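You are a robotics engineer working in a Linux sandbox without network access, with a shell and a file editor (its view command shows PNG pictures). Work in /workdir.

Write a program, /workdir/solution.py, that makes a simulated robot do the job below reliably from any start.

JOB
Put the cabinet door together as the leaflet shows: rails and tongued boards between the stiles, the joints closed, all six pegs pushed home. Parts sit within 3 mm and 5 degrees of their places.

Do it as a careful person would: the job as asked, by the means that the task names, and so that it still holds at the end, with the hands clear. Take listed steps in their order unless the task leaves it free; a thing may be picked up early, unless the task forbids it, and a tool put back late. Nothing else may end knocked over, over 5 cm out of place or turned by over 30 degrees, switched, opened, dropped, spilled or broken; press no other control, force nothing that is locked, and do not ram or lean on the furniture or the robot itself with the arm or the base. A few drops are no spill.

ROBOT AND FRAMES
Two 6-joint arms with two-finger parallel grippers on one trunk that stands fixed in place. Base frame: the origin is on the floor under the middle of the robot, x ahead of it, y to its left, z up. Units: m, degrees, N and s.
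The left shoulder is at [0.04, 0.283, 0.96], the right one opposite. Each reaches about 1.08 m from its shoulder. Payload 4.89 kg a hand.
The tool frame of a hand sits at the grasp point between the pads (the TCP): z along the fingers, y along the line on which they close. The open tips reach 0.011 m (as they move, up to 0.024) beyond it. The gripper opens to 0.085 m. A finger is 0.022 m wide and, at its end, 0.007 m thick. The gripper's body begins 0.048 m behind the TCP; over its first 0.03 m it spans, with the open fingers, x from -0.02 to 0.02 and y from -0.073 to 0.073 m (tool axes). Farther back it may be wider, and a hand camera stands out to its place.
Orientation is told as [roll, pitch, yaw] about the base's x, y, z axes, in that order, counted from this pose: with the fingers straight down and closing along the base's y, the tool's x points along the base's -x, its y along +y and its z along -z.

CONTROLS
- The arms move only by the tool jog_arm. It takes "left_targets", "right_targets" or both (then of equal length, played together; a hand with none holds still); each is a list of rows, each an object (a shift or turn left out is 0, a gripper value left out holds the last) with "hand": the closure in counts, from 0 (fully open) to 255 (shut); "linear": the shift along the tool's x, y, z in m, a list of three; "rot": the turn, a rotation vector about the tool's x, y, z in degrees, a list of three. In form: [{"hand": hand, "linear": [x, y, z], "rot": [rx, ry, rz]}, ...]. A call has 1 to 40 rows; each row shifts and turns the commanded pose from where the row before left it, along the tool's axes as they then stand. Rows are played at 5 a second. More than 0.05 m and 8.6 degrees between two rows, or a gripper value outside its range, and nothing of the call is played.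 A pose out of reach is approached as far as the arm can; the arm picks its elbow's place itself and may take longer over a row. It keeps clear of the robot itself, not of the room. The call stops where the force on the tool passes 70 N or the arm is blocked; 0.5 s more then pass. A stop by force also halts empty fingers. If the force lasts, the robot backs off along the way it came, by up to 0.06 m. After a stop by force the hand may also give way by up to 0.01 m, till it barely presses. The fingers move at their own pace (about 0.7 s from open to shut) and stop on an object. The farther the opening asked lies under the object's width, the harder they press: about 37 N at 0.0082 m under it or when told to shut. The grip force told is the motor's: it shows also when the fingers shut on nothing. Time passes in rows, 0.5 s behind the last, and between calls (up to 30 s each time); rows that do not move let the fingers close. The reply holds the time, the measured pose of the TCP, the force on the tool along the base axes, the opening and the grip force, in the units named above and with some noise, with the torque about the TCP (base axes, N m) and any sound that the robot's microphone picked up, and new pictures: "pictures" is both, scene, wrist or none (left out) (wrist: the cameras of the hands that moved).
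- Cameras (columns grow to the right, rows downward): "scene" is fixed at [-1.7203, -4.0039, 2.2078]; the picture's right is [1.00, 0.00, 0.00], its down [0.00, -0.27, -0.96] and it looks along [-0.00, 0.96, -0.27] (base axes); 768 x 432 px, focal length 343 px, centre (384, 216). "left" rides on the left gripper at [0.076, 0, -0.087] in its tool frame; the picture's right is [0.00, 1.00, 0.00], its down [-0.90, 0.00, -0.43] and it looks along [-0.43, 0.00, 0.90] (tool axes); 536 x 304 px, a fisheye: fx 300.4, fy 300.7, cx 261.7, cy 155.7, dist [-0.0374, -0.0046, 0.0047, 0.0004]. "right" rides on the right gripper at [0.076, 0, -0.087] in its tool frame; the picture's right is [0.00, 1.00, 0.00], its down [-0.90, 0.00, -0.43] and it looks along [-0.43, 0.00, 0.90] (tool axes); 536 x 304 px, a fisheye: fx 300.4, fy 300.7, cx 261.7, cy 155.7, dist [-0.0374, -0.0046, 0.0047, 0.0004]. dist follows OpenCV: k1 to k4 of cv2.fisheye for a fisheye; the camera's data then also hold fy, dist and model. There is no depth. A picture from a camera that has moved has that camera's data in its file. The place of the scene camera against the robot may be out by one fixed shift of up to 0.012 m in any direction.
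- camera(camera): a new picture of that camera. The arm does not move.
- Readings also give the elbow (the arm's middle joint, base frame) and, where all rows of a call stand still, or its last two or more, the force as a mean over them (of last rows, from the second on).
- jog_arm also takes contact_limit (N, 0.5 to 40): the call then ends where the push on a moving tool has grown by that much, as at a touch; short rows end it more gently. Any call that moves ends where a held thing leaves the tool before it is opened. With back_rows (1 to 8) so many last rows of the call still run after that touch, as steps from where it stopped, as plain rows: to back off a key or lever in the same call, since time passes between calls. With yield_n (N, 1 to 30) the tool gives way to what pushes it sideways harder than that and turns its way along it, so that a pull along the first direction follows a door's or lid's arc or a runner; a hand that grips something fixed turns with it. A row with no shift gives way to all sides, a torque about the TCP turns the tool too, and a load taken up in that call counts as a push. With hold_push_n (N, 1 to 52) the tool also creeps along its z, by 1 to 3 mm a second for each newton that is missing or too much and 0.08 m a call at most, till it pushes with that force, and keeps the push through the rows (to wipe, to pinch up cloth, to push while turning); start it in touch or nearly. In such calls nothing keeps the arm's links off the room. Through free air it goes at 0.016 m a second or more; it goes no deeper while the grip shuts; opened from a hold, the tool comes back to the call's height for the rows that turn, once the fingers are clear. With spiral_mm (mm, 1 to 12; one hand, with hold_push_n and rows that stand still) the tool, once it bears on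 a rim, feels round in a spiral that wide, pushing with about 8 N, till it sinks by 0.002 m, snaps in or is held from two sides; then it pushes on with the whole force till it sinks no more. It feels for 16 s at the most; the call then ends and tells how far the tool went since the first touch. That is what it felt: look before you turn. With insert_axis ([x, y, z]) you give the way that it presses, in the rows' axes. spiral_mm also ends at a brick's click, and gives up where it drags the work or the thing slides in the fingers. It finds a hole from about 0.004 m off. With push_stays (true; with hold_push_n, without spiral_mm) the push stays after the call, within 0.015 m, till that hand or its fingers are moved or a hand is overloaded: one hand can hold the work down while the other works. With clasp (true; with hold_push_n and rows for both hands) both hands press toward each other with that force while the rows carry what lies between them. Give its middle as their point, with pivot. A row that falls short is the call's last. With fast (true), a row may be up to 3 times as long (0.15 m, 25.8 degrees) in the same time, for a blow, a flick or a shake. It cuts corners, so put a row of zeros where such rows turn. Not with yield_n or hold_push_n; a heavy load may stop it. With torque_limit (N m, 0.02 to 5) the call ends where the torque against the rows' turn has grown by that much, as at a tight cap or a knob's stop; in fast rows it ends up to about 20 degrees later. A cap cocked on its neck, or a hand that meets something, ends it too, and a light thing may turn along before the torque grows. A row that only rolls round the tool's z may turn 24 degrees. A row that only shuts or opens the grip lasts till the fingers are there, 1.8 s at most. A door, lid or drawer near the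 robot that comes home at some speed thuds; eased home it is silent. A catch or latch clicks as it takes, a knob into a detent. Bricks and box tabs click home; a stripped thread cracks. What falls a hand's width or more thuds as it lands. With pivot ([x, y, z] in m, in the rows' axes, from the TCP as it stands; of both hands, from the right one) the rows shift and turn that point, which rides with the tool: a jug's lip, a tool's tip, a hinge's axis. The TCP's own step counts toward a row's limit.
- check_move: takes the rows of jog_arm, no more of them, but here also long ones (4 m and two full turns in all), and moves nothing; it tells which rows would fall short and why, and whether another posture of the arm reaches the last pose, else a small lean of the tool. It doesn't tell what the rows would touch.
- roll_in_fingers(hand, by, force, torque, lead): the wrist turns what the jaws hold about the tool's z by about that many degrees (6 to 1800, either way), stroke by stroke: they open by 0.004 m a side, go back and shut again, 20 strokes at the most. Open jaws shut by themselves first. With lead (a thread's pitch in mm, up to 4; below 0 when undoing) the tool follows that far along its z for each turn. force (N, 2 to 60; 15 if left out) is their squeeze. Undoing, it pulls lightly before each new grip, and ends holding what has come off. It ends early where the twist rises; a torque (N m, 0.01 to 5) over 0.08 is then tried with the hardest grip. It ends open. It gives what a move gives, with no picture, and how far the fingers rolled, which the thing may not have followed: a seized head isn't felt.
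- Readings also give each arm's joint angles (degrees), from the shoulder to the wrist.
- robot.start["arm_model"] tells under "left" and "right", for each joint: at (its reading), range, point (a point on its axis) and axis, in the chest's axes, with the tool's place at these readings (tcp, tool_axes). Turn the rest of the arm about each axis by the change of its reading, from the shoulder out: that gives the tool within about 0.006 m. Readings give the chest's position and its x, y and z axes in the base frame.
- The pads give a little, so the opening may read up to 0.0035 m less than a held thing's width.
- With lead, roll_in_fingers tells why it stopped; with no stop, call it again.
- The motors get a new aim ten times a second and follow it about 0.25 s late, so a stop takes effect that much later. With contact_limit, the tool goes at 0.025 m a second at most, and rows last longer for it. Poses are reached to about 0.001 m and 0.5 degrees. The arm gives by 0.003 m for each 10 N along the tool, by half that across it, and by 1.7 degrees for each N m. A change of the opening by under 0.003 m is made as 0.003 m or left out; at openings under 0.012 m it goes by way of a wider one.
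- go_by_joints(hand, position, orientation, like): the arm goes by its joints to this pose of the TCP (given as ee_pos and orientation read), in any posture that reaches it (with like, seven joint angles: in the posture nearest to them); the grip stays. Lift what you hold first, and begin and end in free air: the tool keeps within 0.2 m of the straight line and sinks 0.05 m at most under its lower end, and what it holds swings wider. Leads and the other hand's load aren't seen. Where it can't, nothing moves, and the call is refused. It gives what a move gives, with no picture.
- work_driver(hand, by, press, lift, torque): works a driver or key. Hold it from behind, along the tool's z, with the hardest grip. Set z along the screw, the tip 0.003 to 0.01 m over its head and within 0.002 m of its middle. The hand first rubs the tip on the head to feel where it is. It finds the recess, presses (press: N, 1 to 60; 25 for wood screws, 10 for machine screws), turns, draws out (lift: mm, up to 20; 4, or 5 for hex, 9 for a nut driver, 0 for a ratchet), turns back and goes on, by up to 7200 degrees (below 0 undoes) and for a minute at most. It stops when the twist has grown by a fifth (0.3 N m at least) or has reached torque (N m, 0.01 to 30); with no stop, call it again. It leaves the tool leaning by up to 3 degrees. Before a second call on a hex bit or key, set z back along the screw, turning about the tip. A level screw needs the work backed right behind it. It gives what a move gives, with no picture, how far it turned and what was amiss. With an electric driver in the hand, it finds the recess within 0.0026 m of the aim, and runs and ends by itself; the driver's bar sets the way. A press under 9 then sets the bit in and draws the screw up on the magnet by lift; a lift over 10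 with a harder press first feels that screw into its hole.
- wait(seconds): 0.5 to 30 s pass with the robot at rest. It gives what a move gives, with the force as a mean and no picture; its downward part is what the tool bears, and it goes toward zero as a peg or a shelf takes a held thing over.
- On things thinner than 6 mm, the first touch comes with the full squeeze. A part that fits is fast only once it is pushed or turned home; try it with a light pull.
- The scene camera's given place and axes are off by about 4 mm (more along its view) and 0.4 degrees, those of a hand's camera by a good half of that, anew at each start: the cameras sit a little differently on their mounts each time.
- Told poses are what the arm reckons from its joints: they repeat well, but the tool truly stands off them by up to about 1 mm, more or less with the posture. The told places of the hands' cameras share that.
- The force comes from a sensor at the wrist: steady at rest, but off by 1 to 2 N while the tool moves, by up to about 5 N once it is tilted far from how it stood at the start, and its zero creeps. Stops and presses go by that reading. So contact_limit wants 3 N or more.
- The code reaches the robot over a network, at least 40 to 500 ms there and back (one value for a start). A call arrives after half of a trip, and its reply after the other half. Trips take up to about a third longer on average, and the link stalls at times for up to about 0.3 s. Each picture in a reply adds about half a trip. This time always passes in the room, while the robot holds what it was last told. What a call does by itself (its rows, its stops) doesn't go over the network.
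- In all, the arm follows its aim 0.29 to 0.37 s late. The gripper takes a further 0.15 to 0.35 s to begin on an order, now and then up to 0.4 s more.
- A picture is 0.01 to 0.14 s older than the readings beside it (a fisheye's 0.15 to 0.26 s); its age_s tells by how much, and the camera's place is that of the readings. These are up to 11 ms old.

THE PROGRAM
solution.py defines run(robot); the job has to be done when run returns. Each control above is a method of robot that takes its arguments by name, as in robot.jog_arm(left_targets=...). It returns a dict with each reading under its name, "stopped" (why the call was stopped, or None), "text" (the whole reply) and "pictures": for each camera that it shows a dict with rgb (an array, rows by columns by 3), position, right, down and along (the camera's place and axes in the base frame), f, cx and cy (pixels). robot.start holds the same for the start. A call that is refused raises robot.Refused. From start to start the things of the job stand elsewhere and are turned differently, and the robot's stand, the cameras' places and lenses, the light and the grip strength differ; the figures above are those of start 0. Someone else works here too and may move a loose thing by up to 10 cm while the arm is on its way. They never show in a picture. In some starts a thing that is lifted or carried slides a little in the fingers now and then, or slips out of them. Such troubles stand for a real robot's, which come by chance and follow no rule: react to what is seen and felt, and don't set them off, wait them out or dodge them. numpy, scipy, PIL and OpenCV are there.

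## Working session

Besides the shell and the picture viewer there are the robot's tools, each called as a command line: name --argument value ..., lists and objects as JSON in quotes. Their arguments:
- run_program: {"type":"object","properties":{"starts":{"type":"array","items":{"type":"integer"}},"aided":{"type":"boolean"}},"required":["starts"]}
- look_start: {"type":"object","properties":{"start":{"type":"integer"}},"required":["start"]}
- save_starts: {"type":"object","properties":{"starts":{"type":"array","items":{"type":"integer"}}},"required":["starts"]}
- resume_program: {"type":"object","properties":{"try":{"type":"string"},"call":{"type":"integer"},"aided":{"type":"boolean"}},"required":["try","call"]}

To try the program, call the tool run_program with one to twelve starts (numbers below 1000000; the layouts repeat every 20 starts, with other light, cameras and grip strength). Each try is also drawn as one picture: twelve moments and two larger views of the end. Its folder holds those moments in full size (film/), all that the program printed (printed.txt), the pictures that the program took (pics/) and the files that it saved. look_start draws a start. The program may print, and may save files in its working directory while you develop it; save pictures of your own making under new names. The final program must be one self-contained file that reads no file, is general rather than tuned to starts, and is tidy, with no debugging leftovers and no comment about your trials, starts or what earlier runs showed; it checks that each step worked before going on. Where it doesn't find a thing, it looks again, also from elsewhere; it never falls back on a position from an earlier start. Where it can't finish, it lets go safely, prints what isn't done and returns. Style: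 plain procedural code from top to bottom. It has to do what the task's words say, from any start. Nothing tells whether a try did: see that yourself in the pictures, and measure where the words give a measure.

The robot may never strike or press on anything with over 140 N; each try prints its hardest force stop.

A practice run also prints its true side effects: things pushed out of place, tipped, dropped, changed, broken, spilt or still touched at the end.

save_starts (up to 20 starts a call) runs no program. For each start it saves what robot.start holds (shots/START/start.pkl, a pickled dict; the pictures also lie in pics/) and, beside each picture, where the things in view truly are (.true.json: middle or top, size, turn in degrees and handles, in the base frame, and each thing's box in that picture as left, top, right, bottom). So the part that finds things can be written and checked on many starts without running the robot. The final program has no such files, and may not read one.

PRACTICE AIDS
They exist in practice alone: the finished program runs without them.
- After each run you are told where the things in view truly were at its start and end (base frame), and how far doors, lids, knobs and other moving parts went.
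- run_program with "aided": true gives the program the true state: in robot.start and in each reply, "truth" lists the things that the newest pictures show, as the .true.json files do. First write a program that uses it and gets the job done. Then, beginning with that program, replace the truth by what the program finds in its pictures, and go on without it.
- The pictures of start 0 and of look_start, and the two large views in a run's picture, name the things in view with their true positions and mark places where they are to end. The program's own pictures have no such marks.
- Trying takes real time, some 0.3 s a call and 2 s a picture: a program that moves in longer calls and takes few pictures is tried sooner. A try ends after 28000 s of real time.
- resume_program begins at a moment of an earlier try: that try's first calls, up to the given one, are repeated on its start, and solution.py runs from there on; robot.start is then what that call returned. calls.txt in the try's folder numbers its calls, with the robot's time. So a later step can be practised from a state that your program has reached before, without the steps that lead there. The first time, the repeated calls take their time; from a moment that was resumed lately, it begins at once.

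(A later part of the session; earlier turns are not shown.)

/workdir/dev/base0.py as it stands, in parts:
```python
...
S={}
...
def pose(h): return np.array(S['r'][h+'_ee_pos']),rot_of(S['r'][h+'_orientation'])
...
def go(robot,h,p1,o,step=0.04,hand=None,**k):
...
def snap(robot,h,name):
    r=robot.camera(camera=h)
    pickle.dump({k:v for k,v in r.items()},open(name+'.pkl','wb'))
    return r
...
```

View /workdir/dev/m.png

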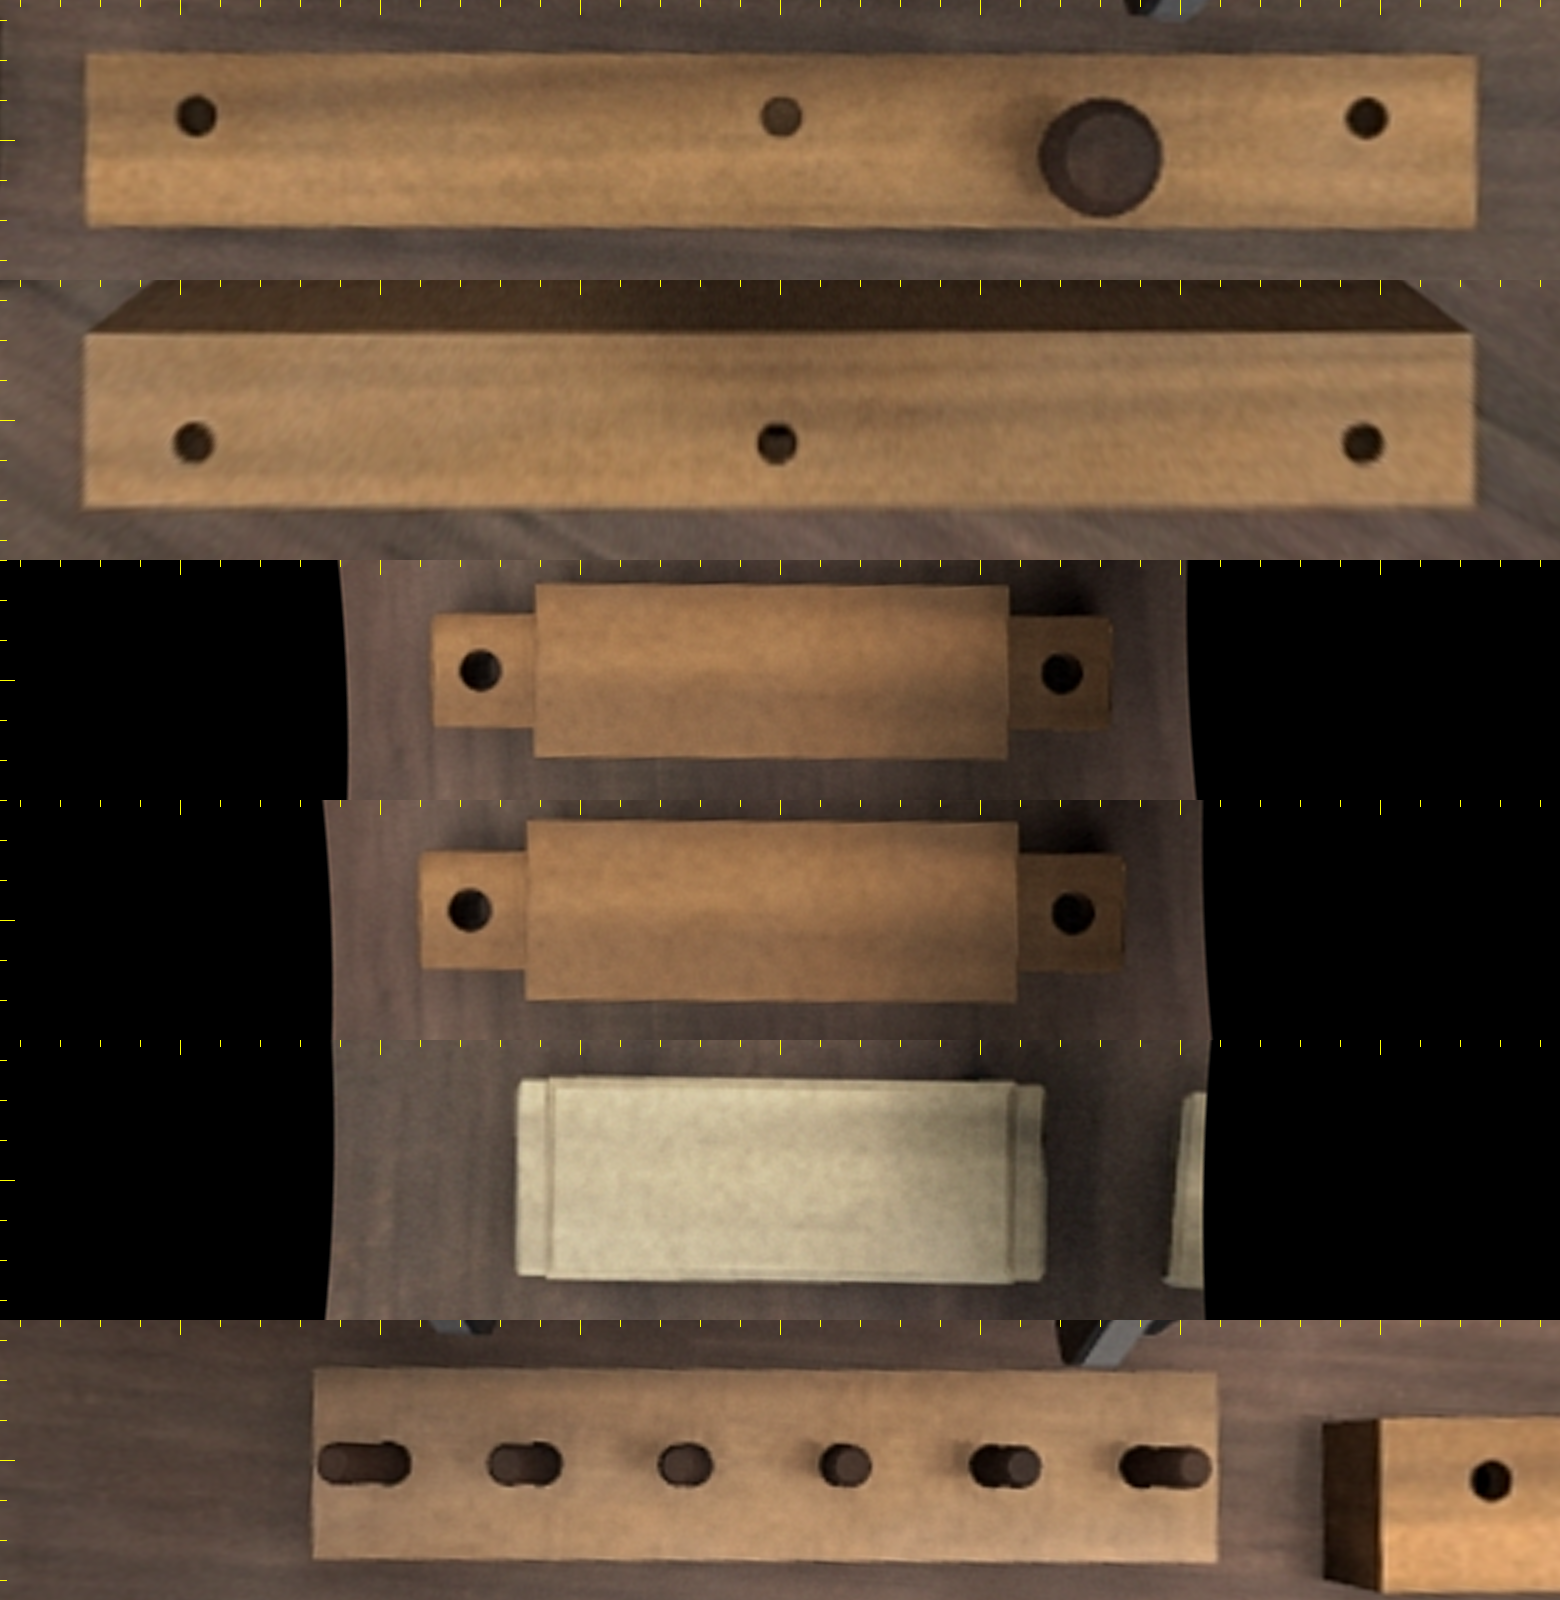

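```bash
cd /workdir; cat dev/base0.py > solution.py; cat >> solution.py <<'E'
def show(r,h,tag):
    S['r']=r
    print(tag,r['time'],r[h+'_ee_pos'],r[h+'_orientation'],r[h+'_contact_force'],r[h+'_gripper_width'],r[h+'_gripper_force'],r['stopped'], [l for l in r['text'].split('\n') if not l.startswith(('time','left_','right_','chest','right joints','left joints'))])
def run(robot):
    S['r']=robot.start
    h='right'
    J=lambda rows,**k: robot.jog_arm(right_targets=rows,**k)
    for i in range(3):
        show(J([{'linear':[-0.04,0.01,0.02]}]*3),h,'fwd')
        show(robot.wait(seconds=0.5),h,'wait')
        show(robot.wait(seconds=1),h,'wait')
        show(J([{}]),h,'zero')
        show(J([{'linear':[0.04,-0.01,-0.02]}]*3),h,'back')
        show(robot.wait(seconds=1),h,'wait')
    for i in range(5): show(J([{'linear':[0.0003,0,0]}]),h,'small')
    for i in range(4): show(J([{'rot':[0,0,0.2]}]),h,'smallrot')
    for c in [40,80,100,120,160,200,220,230,240,255,200,120,0]:
        show(J([{'hand':c}]),h,'hand%d'%c)
    go(robot,h,[0.65,-0.55,0.79],[0,0,0])
    for c in [0,100,200,255]:
        J([{'hand':c}])
        show(J([{'linear':[0,0,0.005]}]*10,contact_limit=5),h,'touch%d'%c)
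        show(robot.wait(seconds=0.5),h,'wait')
        show(J([{'linear':[0,0,-0.03]}]),h,'up')
        snap(robot,h,'f%d'%c)
    go(robot,h,[0.65,-0.3,0.9],[0,0,0])
    r=robot.check_move(right_targets=[{'linear':[-0.4,0,0]}]); print(r)
    r=go(robot,h,[1.05,-0.3,0.9],[0,0,0]); show(r,h,'far')
    show(J([{'linear':[0.04,0,0]}]*3),h,'back')
    show(J([{'linear':[0.12,0,0]}]*2,fast=True),h,'fast')
    show(robot.wait(seconds=0.5),h,'wait')
    show(J([{'rot':[0,0,24]}]*4),h,'roll')
    show(robot.wait(seconds=0.5),h,'wait')
E
```

```text
(no output)
```

run_program --starts '[0]'

```text
start 0: the program ran to its end; ended at 100 s after 69 calls; force stops 0; side effects: none; picture: runs/004_start0/film.png
truly, at the start (base frame, m): plain door stile middle [0.88, -0.103, 0.751], turned 120.0 degrees; knobbed door stile middle [0.683, -0.067, 0.764], turned -87.0 degrees; door rail middle [0.935, 0.172, 0.751], turned -89.0 degrees; door rail middle [0.847, 0.244, 0.751], turned -92.0 degrees; door rail middle [0.83, 0.314, 0.751], turned -92.0 degrees; tongued board middle [0.742, -0.325, 0.749], turned -89.0 degrees; tongued board middle [0.753, -0.444, 0.749], turned -91.0 degrees; tongued board middle [0.912, -0.329, 0.749], turned -94.0 degrees; tongued board middle [0.938, -0.42, 0.749], turned -88.0 degrees; door peg middle [0.671, 0.358, 0.768], turned -87.0 degrees; door peg middle [0.673, 0.32, 0.768], turned -87.0 degrees; door peg middle [0.674, 0.282, 0.768], turned -87.0 degrees; door peg middle [0.676, 0.244, 0.768], turned -87.0 degrees; door peg middle [0.678, 0.207, 0.768], turned -87.0 degrees; door peg middle [0.68, 0.169, 0.768], turned -87.0 degrees; peg block middle [0.675, 0.263, 0.75], turned -87.0 degrees
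truly, at the end (base frame, m): plain door stile middle [0.88, -0.103, 0.751], turned 120.0 degrees; knobbed door stile middle [0.683, -0.067, 0.764], turned -87.0 degrees; door rail middle [0.935, 0.172, 0.751], turned -89.0 degrees; door rail middle [0.847, 0.244, 0.751], turned -92.0 degrees; door rail middle [0.83, 0.314, 0.751], turned -92.0 degrees; tongued board middle [0.742, -0.325, 0.749], turned -89.0 degrees; tongued board middle [0.753, -0.444, 0.749], turned -91.0 degrees; tongued board middle [0.912, -0.329, 0.749], turned -94.0 degrees; tongued board middle [0.938, -0.42, 0.749], turned -88.0 degrees; door peg middle [0.671, 0.358, 0.768], turned -87.0 degrees; door peg middle [0.673, 0.32, 0.768], turned -87.0 degrees; door peg middle [0.674, 0.282, 0.768], turned -87.0 degrees; door peg middle [0.676, 0.244, 0.768], turned -87.0 degrees; door peg middle [0.678, 0.207, 0.768], turned -87.0 degrees; door peg middle [0.68, 0.169, 0.768], turned -87.0 degrees; peg block middle [0.675, 0.263, 0.75], turned -87.0 degrees
8] [0.0, -0.1, 0.0] [-0.2, 0.1, 0.0] 0.0521 0.0 None []
touch200 78.0 [0.6517, -0.5497, 0.7641] [0.0, 0.0, 0.0] [-0.2, 0.2, 1.2] 0.0181 0.0 stopped in row 8 (right hand): the force on the tool changed by as much as was asked; the commanded pose now lies on the row's line, as far along as the tool got ["stopped in row 8 (right hand): the force on the tool changed by as much as was asked; the commanded pose now lies on the row's line, as far along as the tool got"]
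wait 79.3 [0.6516, -0.5497, 0.7642] [0.1, -0.1, 0.0] [-0.1, 0.4, 0.3] 0.0181 0.1 None []
up 80.4 [0.6514, -0.5492, 0.7938] [0.1, -0.1, 0.0] [-0.1, 0.2, 0.4] 0.0181 0.1 None []
touch255 84.7 [0.6517, -0.5493, 0.764] [0.1, 0.0, 0.0] [0.1, 0.4, 1.6] 0.0 29.5 stopped in row 8 (right hand): the force on the tool changed by as much as was asked; the commanded pose now lies on the row's line, as far along as the tool got ["stopped in row 8 (right hand): the force on the tool changed by as much as was asked; the commanded pose now lies on the row's line, as far along as the tool got"]
wait 86.0 [0.6516, -0.5493, 0.7641] [0.1, -0.1, 0.0] [0.1, 0.1, 0.4] 0.0 29.1 None []
up 87.1 [0.6514, -0.5491, 0.7938] [0.1, -0.1, 0.0] [0.0, 0.0, -0.4] 0.0 29.3 None []
right -> [ 0.65 -0.3   0.9 ] got [0.6489, -0.3003, 0.8998] [-0.1, -0.1, 0.0] [0.5, 0.1, 0.1] 0.0 None 89.8
{'stopped': None, 'text': 'right hand would fall short: row 1 (row 1: joint 3 at its end (1 is at the shoulder); short by 0.09 m and 0.0 degrees; no clear posture reaches the last pose from here)', 'right hand would fall short': 'row 1 (row 1: joint 3 at its end (1 is at the shoulder); short by 0.09 m and 0.0 degrees; no clear posture reaches the last pose from here)', 'pictures': {}}
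right -> [ 1.05 -0.3   0.9 ] got [0.9586, -0.2995, 0.899] [0.1, -0.1, 0.0] [0.3, -0.2, 0.7] 0.0 None 92.9
far 92.9 [0.9586, -0.2995, 0.899] [0.1, -0.1, 0.0] [0.3, -0.2, 0.7] 0.0 29.5 None ['right hand out of reach, approached as far as the arm can: row 9 (row 9: joint 3 at its end (1 is at the shoulder); short by 0.019 m and 0.0 degrees)']
back 94.7 [0.8385, -0.2999, 0.899] [0.1, -0.3, 0.0] [0.4, -0.6, -0.1] 0.0 29.2 None []
fast 96.0 [0.5983, -0.3005, 0.8986] [0.1, -0.6, 0.0] [-0.6, -0.1, 0.1] 0.0 30.0 None []
wait 97.3 [0.5985, -0.3003, 0.8985] [0.1, -0.1, 0.0] [0.3, 0.1, 0.5] 0.0 29.5 None []
roll 99.0 [0.5985, -0.3003, 0.8985] [0.0, -0.1, -95.7] [0.4, -0.2, 0.2] 0.0 29.8 None []
wait 100.2 [0.5985, -0.3003, 0.8986] [0.0, -0.1, -95.7] [0.4, -0.1, 0.5] 0.0 29.2 None []
```

```bash
cd /workdir; cat $(ls -d runs/*_start0 | tail -1)/printed.txt | cut -c1-700
```

```text
fwd 1.4 [0.6601, -0.1224, 1.0084] [0.0, 0.1, -0.1] [0.0, 0.0, -0.2] 0.0853 0.0 None []
wait 2.7 [0.6599, -0.1225, 1.0083] [0.0, 0.0, -0.1] [0.0, -0.3, 0.2] 0.0853 0.1 None []
wait 4.4 [0.6599, -0.1225, 1.0083] [0.0, 0.0, -0.1] [0.0, -0.2, 0.4] 0.0853 0.0 None []
zero 5.5 [0.6599, -0.1225, 1.0083] [0.0, 0.0, -0.1] [0.0, -0.1, 0.4] 0.0853 0.1 None []
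back 7.0 [0.5391, -0.153, 1.0682] [0.1, -0.2, -0.1] [0.2, 0.1, 0.0] 0.0853 0.1 None []
wait 8.8 [0.5391, -0.1526, 1.0682] [0.0, 0.0, -0.1] [0.4, 0.0, 0.1] 0.0853 0.0 None []
fwd 10.3 [0.6591, -0.1227, 1.0084] [0.0, 0.1, -0.1] [0.0, 0.1, -0.3] 0.0853 0.1 None []
wait 11.6 [0.659, -0.1229, 1.0084] [0.0, 0.0, -0.1] [-0.3, -0.1, 0.0] 0.0853 0.0 None []
wait 13.3 [0.6591, -0.1229, 1.0083] [0.0, 0.0, -0.1] [-0.4, -0.1, 0.0] 0.0853 0.0 None []
zero 14.4 [0.6591, -0.1229, 1.0083] [0.0, 0.0, -0.1] [-0.2, -0.1, 0.0] 0.0853 0.0 None []
back 16.1 [0.5395, -0.1527, 1.0683] [0.1, -0.1, -0.1] [0.7, 0.2, 0.1] 0.0853 0.1 None []
wait 17.8 [0.5396, -0.1526, 1.0683] [0.0, 0.0, -0.1] [0.1, 0.0, 0.4] 0.0853 0.0 None []
fwd 19.3 [0.6592, -0.1224, 1.0088] [0.0, 0.1, -0.1] [-0.3, 0.1, 0.5] 0.0853 0.1 None []
wait 20.6 [0.6594, -0.1223, 1.0082] [0.0, 0.0, 0.0] [-0.1, 0.0, 0.3] 0.0853 0.1 None []
wait 22.3 [0.6594, -0.1223, 1.0082] [0.0, 0.0, 0.0] [-0.2, -0.1, 0.5] 0.0853 0.0 None []
zero 23.4 [0.6594, -0.1222, 1.0082] [0.0, 0.0, 0.0] [-0.2, 0.2, 0.3] 0.0853 0.0 None []
back 24.9 [0.5394, -0.1528, 1.0681] [0.1, -0.2, -0.1] [0.7, 0.4, 0.4] 0.0853 0.1 None []
wait 26.7 [0.5394, -0.1526, 1.0683] [0.0, 0.0, -0.1] [0.5, 0.2, 0.2] 0.0853 0.0 None []
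small 27.8 [0.5394, -0.1526, 1.0683] [0.0, 0.0, -0.1] [0.5, 0.5, 0.0] 0.0853 0.0 None []
small 28.9 [0.5394, -0.1526, 1.0683] [0.0, 0.0, -0.1] [0.7, 0.5, 0.2] 0.0853 0.2 None []
small 30.0 [0.538, -0.1526, 1.0684] [0.0, 0.0, -0.1] [0.6, 0.2, 0.0] 0.0853 0.0 None []
small 31.2 [0.5381, -0.1526, 1.0684] [0.0, 0.0, -0.1] [0.5, 0.2, 0.4] 0.0853 0.1 None []
small 32.3 [0.5381, -0.1526, 1.0684] [0.0, 0.0, -0.1] [0.5, 0.2, 0.1] 0.0853 0.0 None []
smallrot 33.4 [0.5381, -0.1526, 1.0684] [0.0, 0.0, -0.1] [0.5, 0.4, 0.1] 0.0853 0.1 None []
smallrot 34.5 [0.538, -0.1526, 1.0684] [0.0, 0.0, -0.6] [0.9, 0.1, 0.0] 0.0853 0.0 None []
smallrot 35.6 [0.5381, -0.1526, 1.0684] [0.0, 0.0, -0.6] [0.5, 0.2, 0.3] 0.0853 0.2 None []
smallrot 36.7 [0.5381, -0.1526, 1.0684] [0.0, 0.0, -0.6] [0.5, 0.4, 0.1] 0.0853 0.0 None []
hand40 38.2 [0.538, -0.1526, 1.0684] [0.0, 0.0, -1.1] [0.8, 0.4, 0.3] 0.0724 0.0 None []
hand80 40.0 [0.538, -0.1526, 1.0684] [0.0, 0.0, -1.1] [0.8, 0.6, 0.0] 0.0583 0.0 None []
hand100 41.5 [0.538, -0.1526, 1.0684] [0.0, 0.0, -1.1] [0.6, 0.6, 0.1] 0.0524 0.1 None []
hand120 43.0 [0.538, -0.1526, 1.0684] [0.0, 0.0, -1.1] [0.8, 0.5, 0.2] 0.0451 0.1 None []
hand160 44.5 [0.538, -0.1526, 1.0684] [0.0, 0.0, -1.1] [1.0, 0.4, 0.1] 0.0321 0.0 None []
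hand200 46.0 [0.538, -0.1526, 1.0684] [0.0, 0.0, -1.1] [0.7, 0.4, -0.1] 0.0181 0.0 None []
hand220 47.5 [0.538, -0.1526, 1.0684] [0.0, 0.0, -1.1] [0.8, 0.3, 0.1] 0.0111 0.1 None []
hand230 49.4 [0.538, -0.1526, 1.0684] [0.0, 0.0, -1.1] [0.8, 0.4, 0.3] 0.0089 0.1 None []
hand240 51.2 [0.538, -0.1526, 1.0684] [0.0, 0.0, -1.1] [0.8, 0.5, 0.5] 0.0057 0.0 None []
hand255 52.7 [0.538, -0.1526, 1.0684] [0.0, 0.0, -1.1] [0.9, 0.5, 0.1] 0.0 29.7 None []
hand200 54.2 [0.538, -0.1526, 1.0684] [0.0, 0.0, -1.1] [0.8, 0.3, 0.2] 0.0181 0.0 None []
hand120 55.8 [0.538, -0.1526, 1.0684] [0.0, 0.0, -1.1] [0.6, 0.5, 0.4] 0.0448 0.1 None []
hand0 57.5 [0.538, -0.1526, 1.0684] [0.0, 0.0, -1.1] [0.6, 0.5, 0.4] 0.0848 0.1 None []
right -> [ 0.65 -0.55  0.79] got [0.6515, -0.5498, 0.79] [0.2, 0.0, 0.0] [0.3, 0.1, 0.3] 0.0848 None 61.0
touch0 64.8 [0.6518, -0.5492, 0.7509] [0.0, 0.0, 0.0] [0.3, 0.9, 2.4] 0.0853 0.3 stopped in row 10 (right hand): the force on the tool changed by as much as was asked; the commanded pose now lies on the row's line, as far along as the tool got ["stopped in row 10 (right hand): the force on the tool changed by as much as was asked; the commanded pose now lies on the row's line, as far along as the tool got"]
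wait 66.1 [0.6518, -0.5493, 0.7509] [0.0, -0.1, 0.0] [0.1, 0.5, 1.6] 0.0848 0.0 None []
up 67.2 [0.6512, -0.5495, 0.7805] [0.1, -0.1, 0.0] [-0.2, 0.4, 0.1] 0.0848 0.0 None []
touch100 71.3 [0.652, -0.5495, 0.7606] [0.0, 0.0, 0.0] [0.1, 0.3, 1.8] 0.0521 0.0 stopped in row 6 (right hand): the force on the tool changed by as much as was asked; the commanded pose now lies on the row's line, as far along as the tool got ["stopped in row 6 (right hand): the force on the tool changed by as much as was asked; the commanded pose now lies on the row's line, as far along as the tool got"]
wait 72.5 [0.652, -0.5496, 0.7607] [0.1, -0.1, 0.0] [0.4, 0.0, 0.7] 0.0521 0.0 None []
up 73.7 [0.6514, -0.5495, 0.7898] [0.0, -0.1, 0.0] [-0.2, 0.1, 0.0] 0.0521 0.0 None []
touch200 78.0 [0.6517, -0.5497, 0.7641] [0.0, 0.0, 0.0] [-0.2, 0.2, 1.2] 0.0181 0.0 stopped in row 8 (right hand): the force on the tool changed by as much as was asked; the commanded pose now lies on the row's line, as far along as the tool got ["stopped in row 8 (right hand): the force on the tool changed by as much as was asked; the commanded pose now lies on the row's line, as far along as the tool got"]
wait 79.3 [0.6516, -0.5497, 0.7642] [0.1, -0.1, 0.0] [-0.1, 0.4, 0.3] 0.0181 0.1 None []
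up 80.4 [0.6514, -0.5492, 0.7938] [0.1, -0.1, 0.0] [-0.1, 0.2, 0.4] 0.0181 0.1 None []
touch255 84.7 [0.6517, -0.5493, 0.764] [0.1, 0.0, 0.0] [0.1, 0.4, 1.6] 0.0 29.5 stopped in row 8 (right hand): the force on the tool changed by as much as was asked; the commanded pose now lies on the row's line, as far along as the tool got ["stopped in row 8 (right hand): the force on the tool changed by as much as was asked; the commanded pose now lies on the row's line, as far along as the tool got"]
wait 86.0 [0.6516, -0.5493, 0.7641] [0.1, -0.1, 0.0] [0.1, 0.1, 0.4] 0.0 29.1 None []
up 87.1 [0.6514, -0.5491, 0.7938] [0.1, -0.1, 0.0] [0.0, 0.0, -0.4] 0.0 29.3 None []
right -> [ 0.65 -0.3   0.9 ] got [0.6489, -0.3003, 0.8998] [-0.1, -0.1, 0.0] [0.5, 0.1, 0.1] 0.0 None 89.8
{'stopped': None, 'text': 'right hand would fall short: row 1 (row 1: joint 3 at its end (1 is at the shoulder); short by 0.09 m and 0.0 degrees; no clear posture reaches the last pose from here)', 'right hand would fall short': 'row 1 (row 1: joint 3 at its end (1 is at the shoulder); short by 0.09 m and 0.0 degrees; no clear posture reaches the last pose from here)', 'pictures': {}}
right -> [ 1.05 -0.3   0.9 ] got [0.9586, -0.2995, 0.899] [0.1, -0.1, 0.0] [0.3, -0.2, 0.7] 0.0 None 92.9
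far 92.9 [0.9586, -0.2995, 0.899] [0.1, -0.1, 0.0] [0.3, -0.2, 0.7] 0.0 29.5 None ['right hand out of reach, approached as far as the arm can: row 9 (row 9: joint 3 at its end (1 is at the shoulder); short by 0.019 m and 0.0 degrees)']
back 94.7 [0.8385, -0.2999, 0.899] [0.1, -0.3, 0.0] [0.4, -0.6, -0.1] 0.0 29.2 None []
fast 96.0 [0.5983, -0.3005, 0.8986] [0.1, -0.6, 0.0] [-0.6, -0.1, 0.1] 0.0 30.0 None []
wait 97.3 [0.5985, -0.3003, 0.8985] [0.1, -0.1, 0.0] [0.3, 0.1, 0.5] 0.0 29.5 None []
roll 99.0 [0.5985, -0.3003, 0.8985] [0.0, -0.1, -95.7] [0.4, -0.2, 0.2] 0.0 29.8 None []
wait 100.2 [0.5985, -0.3003, 0.8986] [0.0, -0.1, -95.7] [0.4, -0.1, 0.5] 0.0 29.2 None []
```

```bash
cd /workdir; cat dev/base0.py > solution.py; cat >> solution.py <<'E'
def show(r,h,tag):
    S['r']=r
    print(tag,r['time'],r[h+'_ee_pos'],r[h+'_orientation'],r[h+'_contact_force'],r[h+'_gripper_width'],r[h+'_gripper_force'],(r['stopped'] or '')[:40], [l[:150] for l in r['text'].split('\n') if not l.startswith(('time','left_','right_','chest','right joints','left joints','stopped','head'))])
def run(robot):
    S['r']=robot.start
    h='left'
    J=lambda rows,**k: robot.jog_arm(left_targets=rows,**k)
    p,R=pose(h)
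    rng=np.random.default_rng(0)
    yaw=S['r'][h+'_orientation'][2]
    for i in range(48):
        d=np.zeros(3); a=0
        kind=i//8
        if kind==0: d=rng.uniform(-0.02,0.02,3)
        if kind==1: d=rng.uniform(-0.003,0.003,3)
        if kind==2: d[1]=rng.uniform(-0.003,0.003)
        if kind==3: d[2]=rng.uniform(-0.01,0.01)
        if kind==4: a=rng.uniform(-5,5)
        if kind==5: d=rng.uniform(-0.01,0.01,3); a=rng.uniform(-3,3)
        n=4 if kind==5 else 1
        r=J([{'linear':(d/n).tolist(),'rot':[0,0,a/n]}]*n+[{},{}])
        for k in range(n):
            p=p+R@d/n; R=R@Rot.from_rotvec([0,0,a/n],degrees=True).as_matrix()
        yaw-=a
        print(kind,np.round(R@d*1000,1),round(a,2),'err',np.round((np.array(r[h+'_ee_pos'])-p)*1000,1),round(r[h+'_orientation'][2]-yaw,2))
    S['r']=r
    def tr(tag):
        r=robot.camera(camera='scene')
        print(tag,[(t['name'],t['centre'],t['yaw'],t['tilt']) for t in (r['truth']['things'] if isinstance(r['truth'],dict) else r['truth']) if 'stile' in t['name'] or 'rail' in t['name']])
    go(robot,h,[0.85,0.161,0.85],[0,0,0],hand=50)
    go(robot,h,[0.85,0.161,0.766],[0,0,0])
    show(J([{'hand':255}]+[{}]*3),h,'grip'); snap(robot,h,'g0')
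    go(robot,h,[0.85,0.161,0.85],[0,0,0]); show(robot.wait(seconds=1),h,'weight')
    a=np.radians(2); n=np.array([np.cos(a),np.sin(a),0]); t=np.array([-np.sin(a),np.cos(a),0]); c=np.array([0.668,-0.081,0.766])
    for off in [0.148,0.10]:
        q=c+t*off+n*(0.022+0.066+0.006)
        go(robot,h,q+[0,0,0.08],[0,0,2]); go(robot,h,q,[0,0,2]); snap(robot,h,'g1_%d'%(off*1000))
        tr('before')
        for i in range(20):
            show(J([{'linear':[0.002,0,0]},{},{}]),h,'in%d'%i)
        tr('after'); snap(robot,h,'g2_%d'%(off*1000))
        show(J([{'linear':[-0.004,0,0]}]*10),h,'out'); tr('pulled')
        show(J([{'linear':[0,0,-0.02]}]*3),h,'up')
E
```

```text
(no output)
```

run_program --starts '[10]' --aided true

```text
start 10: the program ran to its end; ended at 172 s after 112 calls; force stops 0; side effects: cdoor rail1 is still touched; picture: runs/005_start10/film.png
truly, at the start (base frame, m): plain door stile middle [0.873, -0.038, 0.751], turned -122.0 degrees; knobbed door stile middle [0.668, -0.081, 0.764], turned -88.0 degrees; door rail middle [0.874, 0.161, 0.751], turned -90.0 degrees; door rail middle [0.925, 0.241, 0.751], turned -89.0 degrees; door rail middle [0.905, 0.345, 0.751], turned -102.0 degrees; tongued board middle [0.752, -0.317, 0.749], turned -97.0 degrees; tongued board middle [0.756, -0.443, 0.749], turned -91.0 degrees; tongued board middle [0.977, -0.295, 0.749], turned -57.0 degrees; tongued board middle [0.921, -0.45, 0.749], turned -95.0 degrees; door peg middle [0.722, 0.369, 0.768], turned -97.0 degrees; door peg middle [0.717, 0.331, 0.768], turned -97.0 degrees; door peg middle [0.712, 0.293, 0.768], turned -97.0 degrees; door peg middle [0.708, 0.256, 0.768], turned -97.0 degrees; door peg middle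 [0.703, 0.218, 0.768], turned -97.0 degrees; door peg middle [0.698, 0.18, 0.768], turned -97.0 degrees; peg block middle [0.71, 0.275, 0.75], turned -97.0 degrees
truly, at the end (base frame, m): plain door stile middle [0.873, -0.038, 0.751], turned -122.0 degrees; knobbed door stile middle [0.646, -0.08, 0.764], turned -80.0 degrees; door rail middle [0.782, 0.024, 0.813], turned -88.0 degrees; door rail middle [0.925, 0.241, 0.751], turned -89.0 degrees; door rail middle [0.905, 0.345, 0.751], turned -102.0 degrees; tongued board middle [0.752, -0.317, 0.749], turned -97.0 degrees; tongued board middle [0.756, -0.443, 0.749], turned -91.0 degrees; tongued board middle [0.977, -0.295, 0.749], turned -57.0 degrees; tongued board middle [0.921, -0.45, 0.749], turned -95.0 degrees; door peg middle [0.722, 0.369, 0.768], turned -97.0 degrees; door peg middle [0.717, 0.331, 0.768], turned -97.0 degrees; door peg middle [0.708, 0.256, 0.768], turned -97.0 degrees; door peg middle [0.703, 0.218, 0.768], turned -97.0 degrees; door peg middle [0.698, 0.18, 0.768], turned -97.0 degrees; peg block middle [0.71, 0.275, 0.75], turned -97.0 degrees
 -89.0, 0), ('door rail', [0.905, 0.345, 0.751], -102.0, 0)]
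in0 136.6 [0.7565, 0.0228, 0.7667] [-0.2, 0.0, 1.9] [-0.2, -1.0, -0.5] 0.0439 22.9  []
in1 138.1 [0.7547, 0.0221, 0.766] [-0.2, 0.0, 1.9] [-0.3, -0.3, -1.4] 0.0439 22.9  []
in2 139.7 [0.7528, 0.0223, 0.7666] [-0.2, 0.0, 1.9] [-0.3, -0.2, -1.2] 0.0439 22.4  []
in3 141.3 [0.7509, 0.0226, 0.7663] [-0.2, 0.0, 1.9] [-0.6, -0.1, -0.8] 0.0439 22.3  []
in4 142.8 [0.7489, 0.0222, 0.7664] [-0.2, 0.0, 1.9] [-0.5, -0.4, -1.1] 0.0439 22.6  []
in5 144.3 [0.7469, 0.0221, 0.766] [-0.2, 0.0, 1.9] [-0.1, -0.2, -1.0] 0.0439 22.8  []
in6 145.9 [0.7451, 0.0224, 0.767] [-0.2, 0.0, 1.9] [0.0, 0.2, -1.1] 0.0439 21.8  []
in7 147.4 [0.7429, 0.0217, 0.7665] [-0.2, 0.0, 1.9] [-0.4, -0.2, -0.9] 0.0439 22.2  []
in8 148.9 [0.7408, 0.0218, 0.7664] [-0.2, 0.0, 1.9] [-0.1, 0.8, -1.0] 0.0439 22.3  []
in9 150.5 [0.7388, 0.0218, 0.766] [-0.2, 0.0, 1.9] [-0.3, -0.3, -1.6] 0.0439 23.1  []
in10 152.0 [0.7368, 0.0223, 0.7667] [-0.2, 0.0, 1.9] [-0.3, -0.2, -0.7] 0.0439 22.6  []
in11 153.5 [0.7346, 0.0216, 0.7662] [-0.2, 0.0, 1.9] [-0.4, 0.1, -0.9] 0.0439 22.6  []
in12 155.1 [0.7326, 0.0216, 0.7662] [-0.2, 0.0, 1.9] [0.1, 0.4, -0.4] 0.0439 22.6  []
in13 156.6 [0.7307, 0.0218, 0.7664] [-0.2, 0.0, 1.9] [-0.2, 0.1, -0.4] 0.0439 23.0  []
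in14 158.1 [0.7287, 0.0211, 0.7659] [-0.2, 0.0, 1.9] [-0.4, 0.1, -0.3] 0.0439 22.3  []
in15 159.6 [0.7266, 0.0212, 0.7669] [-0.2, 0.0, 1.9] [-0.8, -0.1, -1.3] 0.0439 22.6  []
in16 161.1 [0.7247, 0.0216, 0.7663] [-0.2, 0.0, 1.9] [-0.6, -0.4, -1.8] 0.0439 22.4  []
in17 162.7 [0.7227, 0.0217, 0.7661] [-0.2, 0.0, 1.9] [0.3, -0.4, -1.2] 0.0439 22.0  []
in18 164.2 [0.7211, 0.021, 0.7665] [-0.2, 0.0, 1.9] [-0.1, -0.6, -0.5] 0.0439 22.3  []
in19 165.8 [0.719, 0.0214, 0.7663] [-0.2, 0.0, 1.9] [0.2, -0.3, -0.8] 0.0439 23.6  []
after [('plain door stile', [0.873, -0.038, 0.751], -122.0, 0), ('knobbed door stile', [0.646, -0.08, 0.764], -80.0, 0), ('door rail', [0.742, 0.022, 0.752], -88.0, 0), ('door rail', [0.925, 0.241, 0.751], -89.0, 0), ('door rail', [0.905, 0.345, 0.751], -102.0, 0)]
out 169.5 [0.7589, 0.0223, 0.7666] [-0.2, 0.0, 1.9] [-0.3, -0.1, -1.1] 0.0439 22.0  []
pulled [('plain door stile', [0.873, -0.038, 0.751], -122.0, 0), ('knobbed door stile', [0.646, -0.08, 0.764], -80.0, 0), ('door rail', [0.782, 0.024, 0.752], -88.0, 0), ('door rail', [0.925, 0.241, 0.751], -89.0, 0), ('door rail', [0.905, 0.345, 0.751], -102.0, 0)]
up 171.5 [0.7587, 0.0221, 0.8263] [-0.2, 0.0, 1.9] [-0.9, 0.6, -0.8] 0.0439 22.4  []
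```

```bash
cd /workdir; head -80 $(ls -d runs/*_start10 | tail -1)/printed.txt | cut -c1-400
```

```text
0 [-5.5 -9.2 18.4] 0 err [ 0.1  0.7 -0.1] 0.0
0 [ 19.4  12.5 -16.5] 0 err [-0.6  0.2 -0.6] 0.0
0 [-4.2  9.2 -1.7] 0 err [0.2 0.4 0.3] 0.0
0 [-17.4  12.7  19.9] 0 err [-0.1  0.1 -0.4] 0.0
0 [-14.3 -18.6  -9.2] 0 err [-0.   0.7 -0.3] 0.0
0 [13.  14.5 -1.7] 0 err [-0.4  0.3 -0.4] 0.0
0 [ 8.  -3.1 18.9] 0 err [-0.5  0.6 -0.3] 0.0
0 [15.   6.8 -5.9] 0 err [ 0.   0.4 -0. ] 0.0
1 [-0.7 -0.7 -3. ] 0 err [-0.3  0.1 -0. ] 0.0
1 [-2.9  1.1 -0.9] 0 err [-0.4  0.4 -0.2] 0.0
1 [-1.1 -0.7  2.2] 0 err [-0.1  0.  -0.2] 0.0
1 [-1.3  0.2  1.1] 0 err [ 0.2 -0.1 -0.5] 0.0
1 [ 0.1  2.3 -2.6] 0 err [ 0.3  0.5 -0.7] 0.0
1 [0.9 0.4 1.1] 0 err [-0.6 -0.1 -0. ] 0.0
1 [-0.6 -1.   0.7] 0 err [-0.1 -0.1 -0.6] 0.0
1 [-2.3 -1.6 -0.7] 0 err [0.2 0.6 0.4] 0.0
2 [-0.  -2.5  0. ] 0 err [-0.   0.1  0.5] 0.0
2 [0. 2. 0.] 0 err [0.1 0.4 0.2] 0.0
2 [0.  1.7 0. ] 0 err [0.4 0.3 0.4] 0.0
2 [-0.  -1.6  0. ] 0 err [ 0.2 -0.1  0.3] 0.0
2 [0.  2.3 0. ] 0 err [-0.3  0.3  0.1] 0.0
2 [-0.  -2.6  0. ] 0 err [-0.5  0.7  0.4] 0.0
2 [-0. -1.  0.] 0 err [-0.6  0.7  0.2] 0.0
2 [-0.  -2.1  0. ] 0 err [0.2 0.7 0.2] 0.0
3 [0. 0. 1.] 0 err [ 0.3 -0.3  0.1] 0.0
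3 [ 0.   0.  -5.9] 0 err [ 0.2 -0.3 -0. ] 0.0
3 [0.  0.  5.4] 0 err [ 0.4 -0.3 -0.1] 0.0
3 [0. 0. 9.] 0 err [-0.2  0.7 -0.2] 0.0
3 [0.  0.  1.9] 0 err [-0.   0.4  0.2] 0.0
3 [0. 0. 6.] 0 err [-0.1  0.8  0.1] 0.0
3 [0.  0.  8.2] 0 err [-0.   0.6  0.4] 0.0
3 [ 0.   0.  -1.6] 0 err [ 0.1  0.6 -0.2] 0.0
4 [0. 0. 0.] -2.01 err [ 0.1  0.5 -0.1] -0.01
4 [0. 0. 0.] 1.72 err [ 0.1  0.5 -0.1] 0.21
4 [0. 0. 0.] -3.0 err [ 0.1  0.5 -0.1] 0.1
4 [0. 0. 0.] 4.42 err [ 0.1  0.5 -0.1] -0.08
4 [0. 0. 0.] -1.35 err [ 0.1  0.5 -0.2] 0.17
4 [0. 0. 0.] -3.95 err [ 0.1  0.6 -0.2] 0.03
4 [0. 0. 0.] 1.29 err [ 0.1  0.6 -0.2] 0.32
4 [0. 0. 0.] 4.27 err [ 0.1  0.5 -0.2] -0.11
5 [1.4 9.1 0. ] -0.45 err [-0.1 -0.1 -0.3] 0.04
5 [-2.3  9.9 -9. ] -0.24 err [0.2 0.6 0.4] -0.2
5 [-5.2  0.2 -0.6] 1.71 err [-0.   0.4  0.6] 0.12
5 [ 2.1  4.5 -4.2] 2.59 err [-0.4  0.7 -0.1] 0.11
5 [ 8.3  3.5 -8.5] 2.81 err [-0.5  0.3  0.6] 0.12
5 [10.9  5.4 -9.6] 2.74 err [-0.8  0.7 -0.2] 0.36
5 [ 8.9  7.7 -7.8] 1.93 err [0.2 0.9 0.3] 0.2
5 [-1.  -5.3 -6. ] 2.54 err [-0.3  0.7  0.6] 0.24
left -> [0.85  0.161 0.85 ] got [0.8498, 0.1615, 0.8511] [0.3, -0.2, -0.2] [-0.4, -0.3, 0.5] 0.0684 None 82.4
left -> [0.85  0.161 0.766] got [0.8509, 0.1598, 0.7648] [-0.2, -0.1, -0.2] [-0.5, 0.3, 0.8] 0.0684 None 84.8
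grip 86.9 [0.8509, 0.1598, 0.7649] [-0.2, -0.1, -0.2] [-0.8, 0.3, 1.0] 0.0444 23.1  []
left -> [0.85  0.161 0.85 ] got [0.8495, 0.1609, 0.851] [-0.2, 0.0, 0.3] [-0.5, -0.4, -1.5] 0.0444 None 88.8
weight 90.6 [0.8495, 0.1608, 0.8507] [-0.2, 0.0, 0.3] [-0.3, -0.5, -1.6] 0.0444 22.6  []
left -> [0.7568 0.0702 0.846 ] got [0.7564, 0.07, 0.8461] [0.3, 0.1, 1.9] [-0.8, -0.7, -0.6] 0.0439 None 92.5
left -> [0.7568 0.0702 0.766 ] got [0.7566, 0.0703, 0.7653] [0.1, -0.1, 1.9] [-0.8, 0.3, -0.4] 0.0439 None 94.0
before [('plain door stile', [0.873, -0.038, 0.751], -122.0, 0), ('knobbed door stile', [0.668, -0.081, 0.764], -88.0, 0), ('door rail', [0.78, 0.072, 0.752], -87.0, 0), ('door rail', [0.925, 0.241, 0.751], -89.0, 0), ('door rail', [0.905, 0.345, 0.751], -102.0, 0)]
in0 96.4 [0.7551, 0.0707, 0.7651] [0.1, -0.1, 1.9] [-0.5, -0.5, -0.5] 0.0439 22.8  []
in1 97.9 [0.7529, 0.0699, 0.7651] [0.1, -0.1, 1.9] [-1.0, -0.4, -0.2] 0.0439 23.2  []
in2 99.4 [0.7512, 0.0703, 0.7651] [0.1, -0.1, 1.9] [-0.9, -0.5, -0.3] 0.0439 22.6  []
in3 100.9 [0.7491, 0.0703, 0.7654] [0.1, -0.1, 1.9] [-0.2, 0.4, -0.9] 0.0439 22.7  []
in4 102.5 [0.7472, 0.0705, 0.7651] [0.1, -0.1, 1.9] [-0.4, -0.1, -1.3] 0.0439 23.0  []
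in5 104.0 [0.745, 0.0699, 0.765] [0.1, -0.1, 1.8] [-1.0, 0.6, 0.1] 0.0439 23.0  []
in6 105.5 [0.743, 0.0699, 0.7654] [0.1, -0.2, 1.9] [-0.6, -0.4, -1.8] 0.0439 22.9  []
in7 107.1 [0.7409, 0.07, 0.7653] [0.1, -0.1, 1.9] [-0.6, -0.7, -0.2] 0.0439 23.0  []
in8 108.6 [0.7392, 0.0701, 0.7655] [0.1, -0.2, 1.9] [-0.7, -0.7, -2.3] 0.0439 22.5  []
in9 110.1 [0.7371, 0.0696, 0.7651] [0.1, -0.1, 1.8] [-0.4, 0.2, -0.9] 0.0439 22.6  []
in10 111.7 [0.7351, 0.0697, 0.7653] [0.1, -0.1, 1.9] [-0.5, -0.7, -0.7] 0.0439 22.7  []
in11 113.2 [0.7331, 0.0699, 0.7654] [0.1, -0.1, 1.9] [-0.4, -0.6, -0.8] 0.0439 22.8  []
in12 114.7 [0.7311, 0.0699, 0.7654] [0.1, -0.2, 1.9] [-0.1, -0.5, -0.6] 0.0439 22.5  []
in13 116.3 [0.7291, 0.0691, 0.765] [0.1, -0.1, 1.8] [-0.7, 0.6, 0.6] 0.0439 21.9  []
in14 117.8 [0.7271, 0.0695, 0.7652] [0.1, -0.2, 1.9] [-0.7, 0.0, -0.3] 0.0439 22.8  []
in15 119.3 [0.7249, 0.0697, 0.7649] [0.1, -0.1, 1.9] [0.1, -0.1, -0.4] 0.0439 22.6  []
in16 120.8 [0.7229, 0.0697, 0.7654] [0.1, -0.2, 1.9] [-0.3, 0.0, -1.3] 0.0439 23.2  []
in17 122.4 [0.7209, 0.0688, 0.765] [0.1, -0.1, 1.9] [-0.2, 0.1, -0.8] 0.0439 22.5  []
in18 123.9 [0.719, 0.0691, 0.7652] [0.1, -0.1, 1.9] [-0.3, 0.0, -0.7] 0.0439 22.7  []
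in19 125.5 [0.7169, 0.0693, 0.765] [0.1, -0.1, 1.9] [0.9, -0.1, -0.7] 0.0439 22.8  []
after [('plain door stile', [0.873, -0.038, 0.751], -122.0, 0), ('knobbed door stile', [0.652, -0.083, 0.764], -82.0, 0), ('door rail', [0.74, 0.07, 0.751], -88.0, 0), ('door rail', [0.925, 0.241, 0.751], -89.0, 0), ('door rail', [0.905, 0.345, 0.751], -102.0, 0)]
out 129.3 [0.757, 0.0704, 0.765] [0.1, -0.1, 1.9] [-0.2, -0.8, -0.8] 0.0439 22.6  []
pulled [('plain door stile', [0.873, -0.038, 0.751], -122.0, 0), ('knobbed door stile', [0.673, -0.08, 0.764], -89.0, 0), ('door rail', [0.78, 0.072, 0.751], -88.0, 0), ('door rail', [0.925, 0.241, 0.751], -89.0, 0), ('door rail', [0.905, 0.345, 0.751], -102.0, 0)]
up 131.2 [0.757, 0.0704, 0.8251] [0.1, -0.1, 1.9] [0.3, -0.6, -0.4] 0.0439 21.9  []
```

```bash
cd /workdir; cat >> dev/base0.py <<'E'
def show(r,h,tag):
    S['r']=r
    o='left' if h=='right' else 'right'
    print(tag,r['time'],r[h+'_ee_pos'],r[h+'_orientation'],r[h+'_contact_force'],r[h+'_gripper_width'],'| o',r[o+'_ee_pos'],r[o+'_contact_force'],(r['stopped'] or '')[:60], [l[:200] for l in r['text'].split('\n') if not l.startswith(('time','left_','right_','chest','right joints','left joints','stopped','head'))])
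def tr(robot,tag,names=('stile','rail'),near=None):
    r=robot.camera(camera='scene')
    print(tag,[(t['name'][:6],t['centre'],t['yaw'],t['tilt']) for t in (r['truth']['things'] if isinstance(r['truth'],dict) else r['truth']) if any(n in t['name'] for n in names) and (near is None or np.hypot(t['centre'][0]-near[0],t['centre'][1]-near[1])<0.2)])
E
cat dev/base0.py > solution.py; cat >> solution.py <<'E'
def run(robot):
    S['r']=robot.start
    h='left'
    J=lambda rows,**k: robot.jog_arm(left_targets=rows,**k)
    go(robot,h,[0.91,0.161,0.85],[0,0,0],hand=50)
    go(robot,h,[0.91,0.161,0.766],[0,0,0])
    show(J([{'hand':255}]+[{}]*3),h,'grip')
    go(robot,h,[0.91,0.161,0.85],[0,0,0])
    a=np.radians(2); n=np.array([np.cos(a),np.sin(a),0]); t=np.array([-np.sin(a),np.cos(a),0]); c=np.array([0.668,-0.081,0.766])
    for off in [0.148,0.10]:
        q=c+t*off+n*(0.022+0.126+0.006)
        go(robot,h,q+[0,0,0.08],[0,0,2]); go(robot,h,q,[0,0,2]); 
        b=c+t*off-n*(0.022+0.0155); b[2]=0.762
        go(robot,'right',b+[-0.01,0,0.1],[0,-25,2]); r=go(robot,'right',b+[-0.005,0,0],[0,-25,2]); show(r,'right','bs')
        r=go(robot,'right',b,[0,-25,2]); show(r,'right','bs')
        snap(robot,'right','g1_%d'%(off*1000))
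        tr(robot,'before',near=c)
        for i in range(24):
            r=J([{'linear':[0.002,0,0]},{},{}])
            show(r,h,'in%d'%i)
            if r['left_contact_force'][0]>35: break
        tr(robot,'after',near=c); snap(robot,'right','g2_%d'%(off*1000))
        show(J([{'linear':[-0.002,0,0]}]*3),h,'out')
        show(J([{'hand':50}]),h,'open');tr(robot,'released',near=c);snap(robot,'right','g3_%d'%(off*1000))
        go(robot,'right',b+[-0.01,-0.1,0.1],[0,-25,2])
        show(J([{'linear':[0,0,-0.02]}]*3),h,'up')
        break
E
```

```text
(no output)
```

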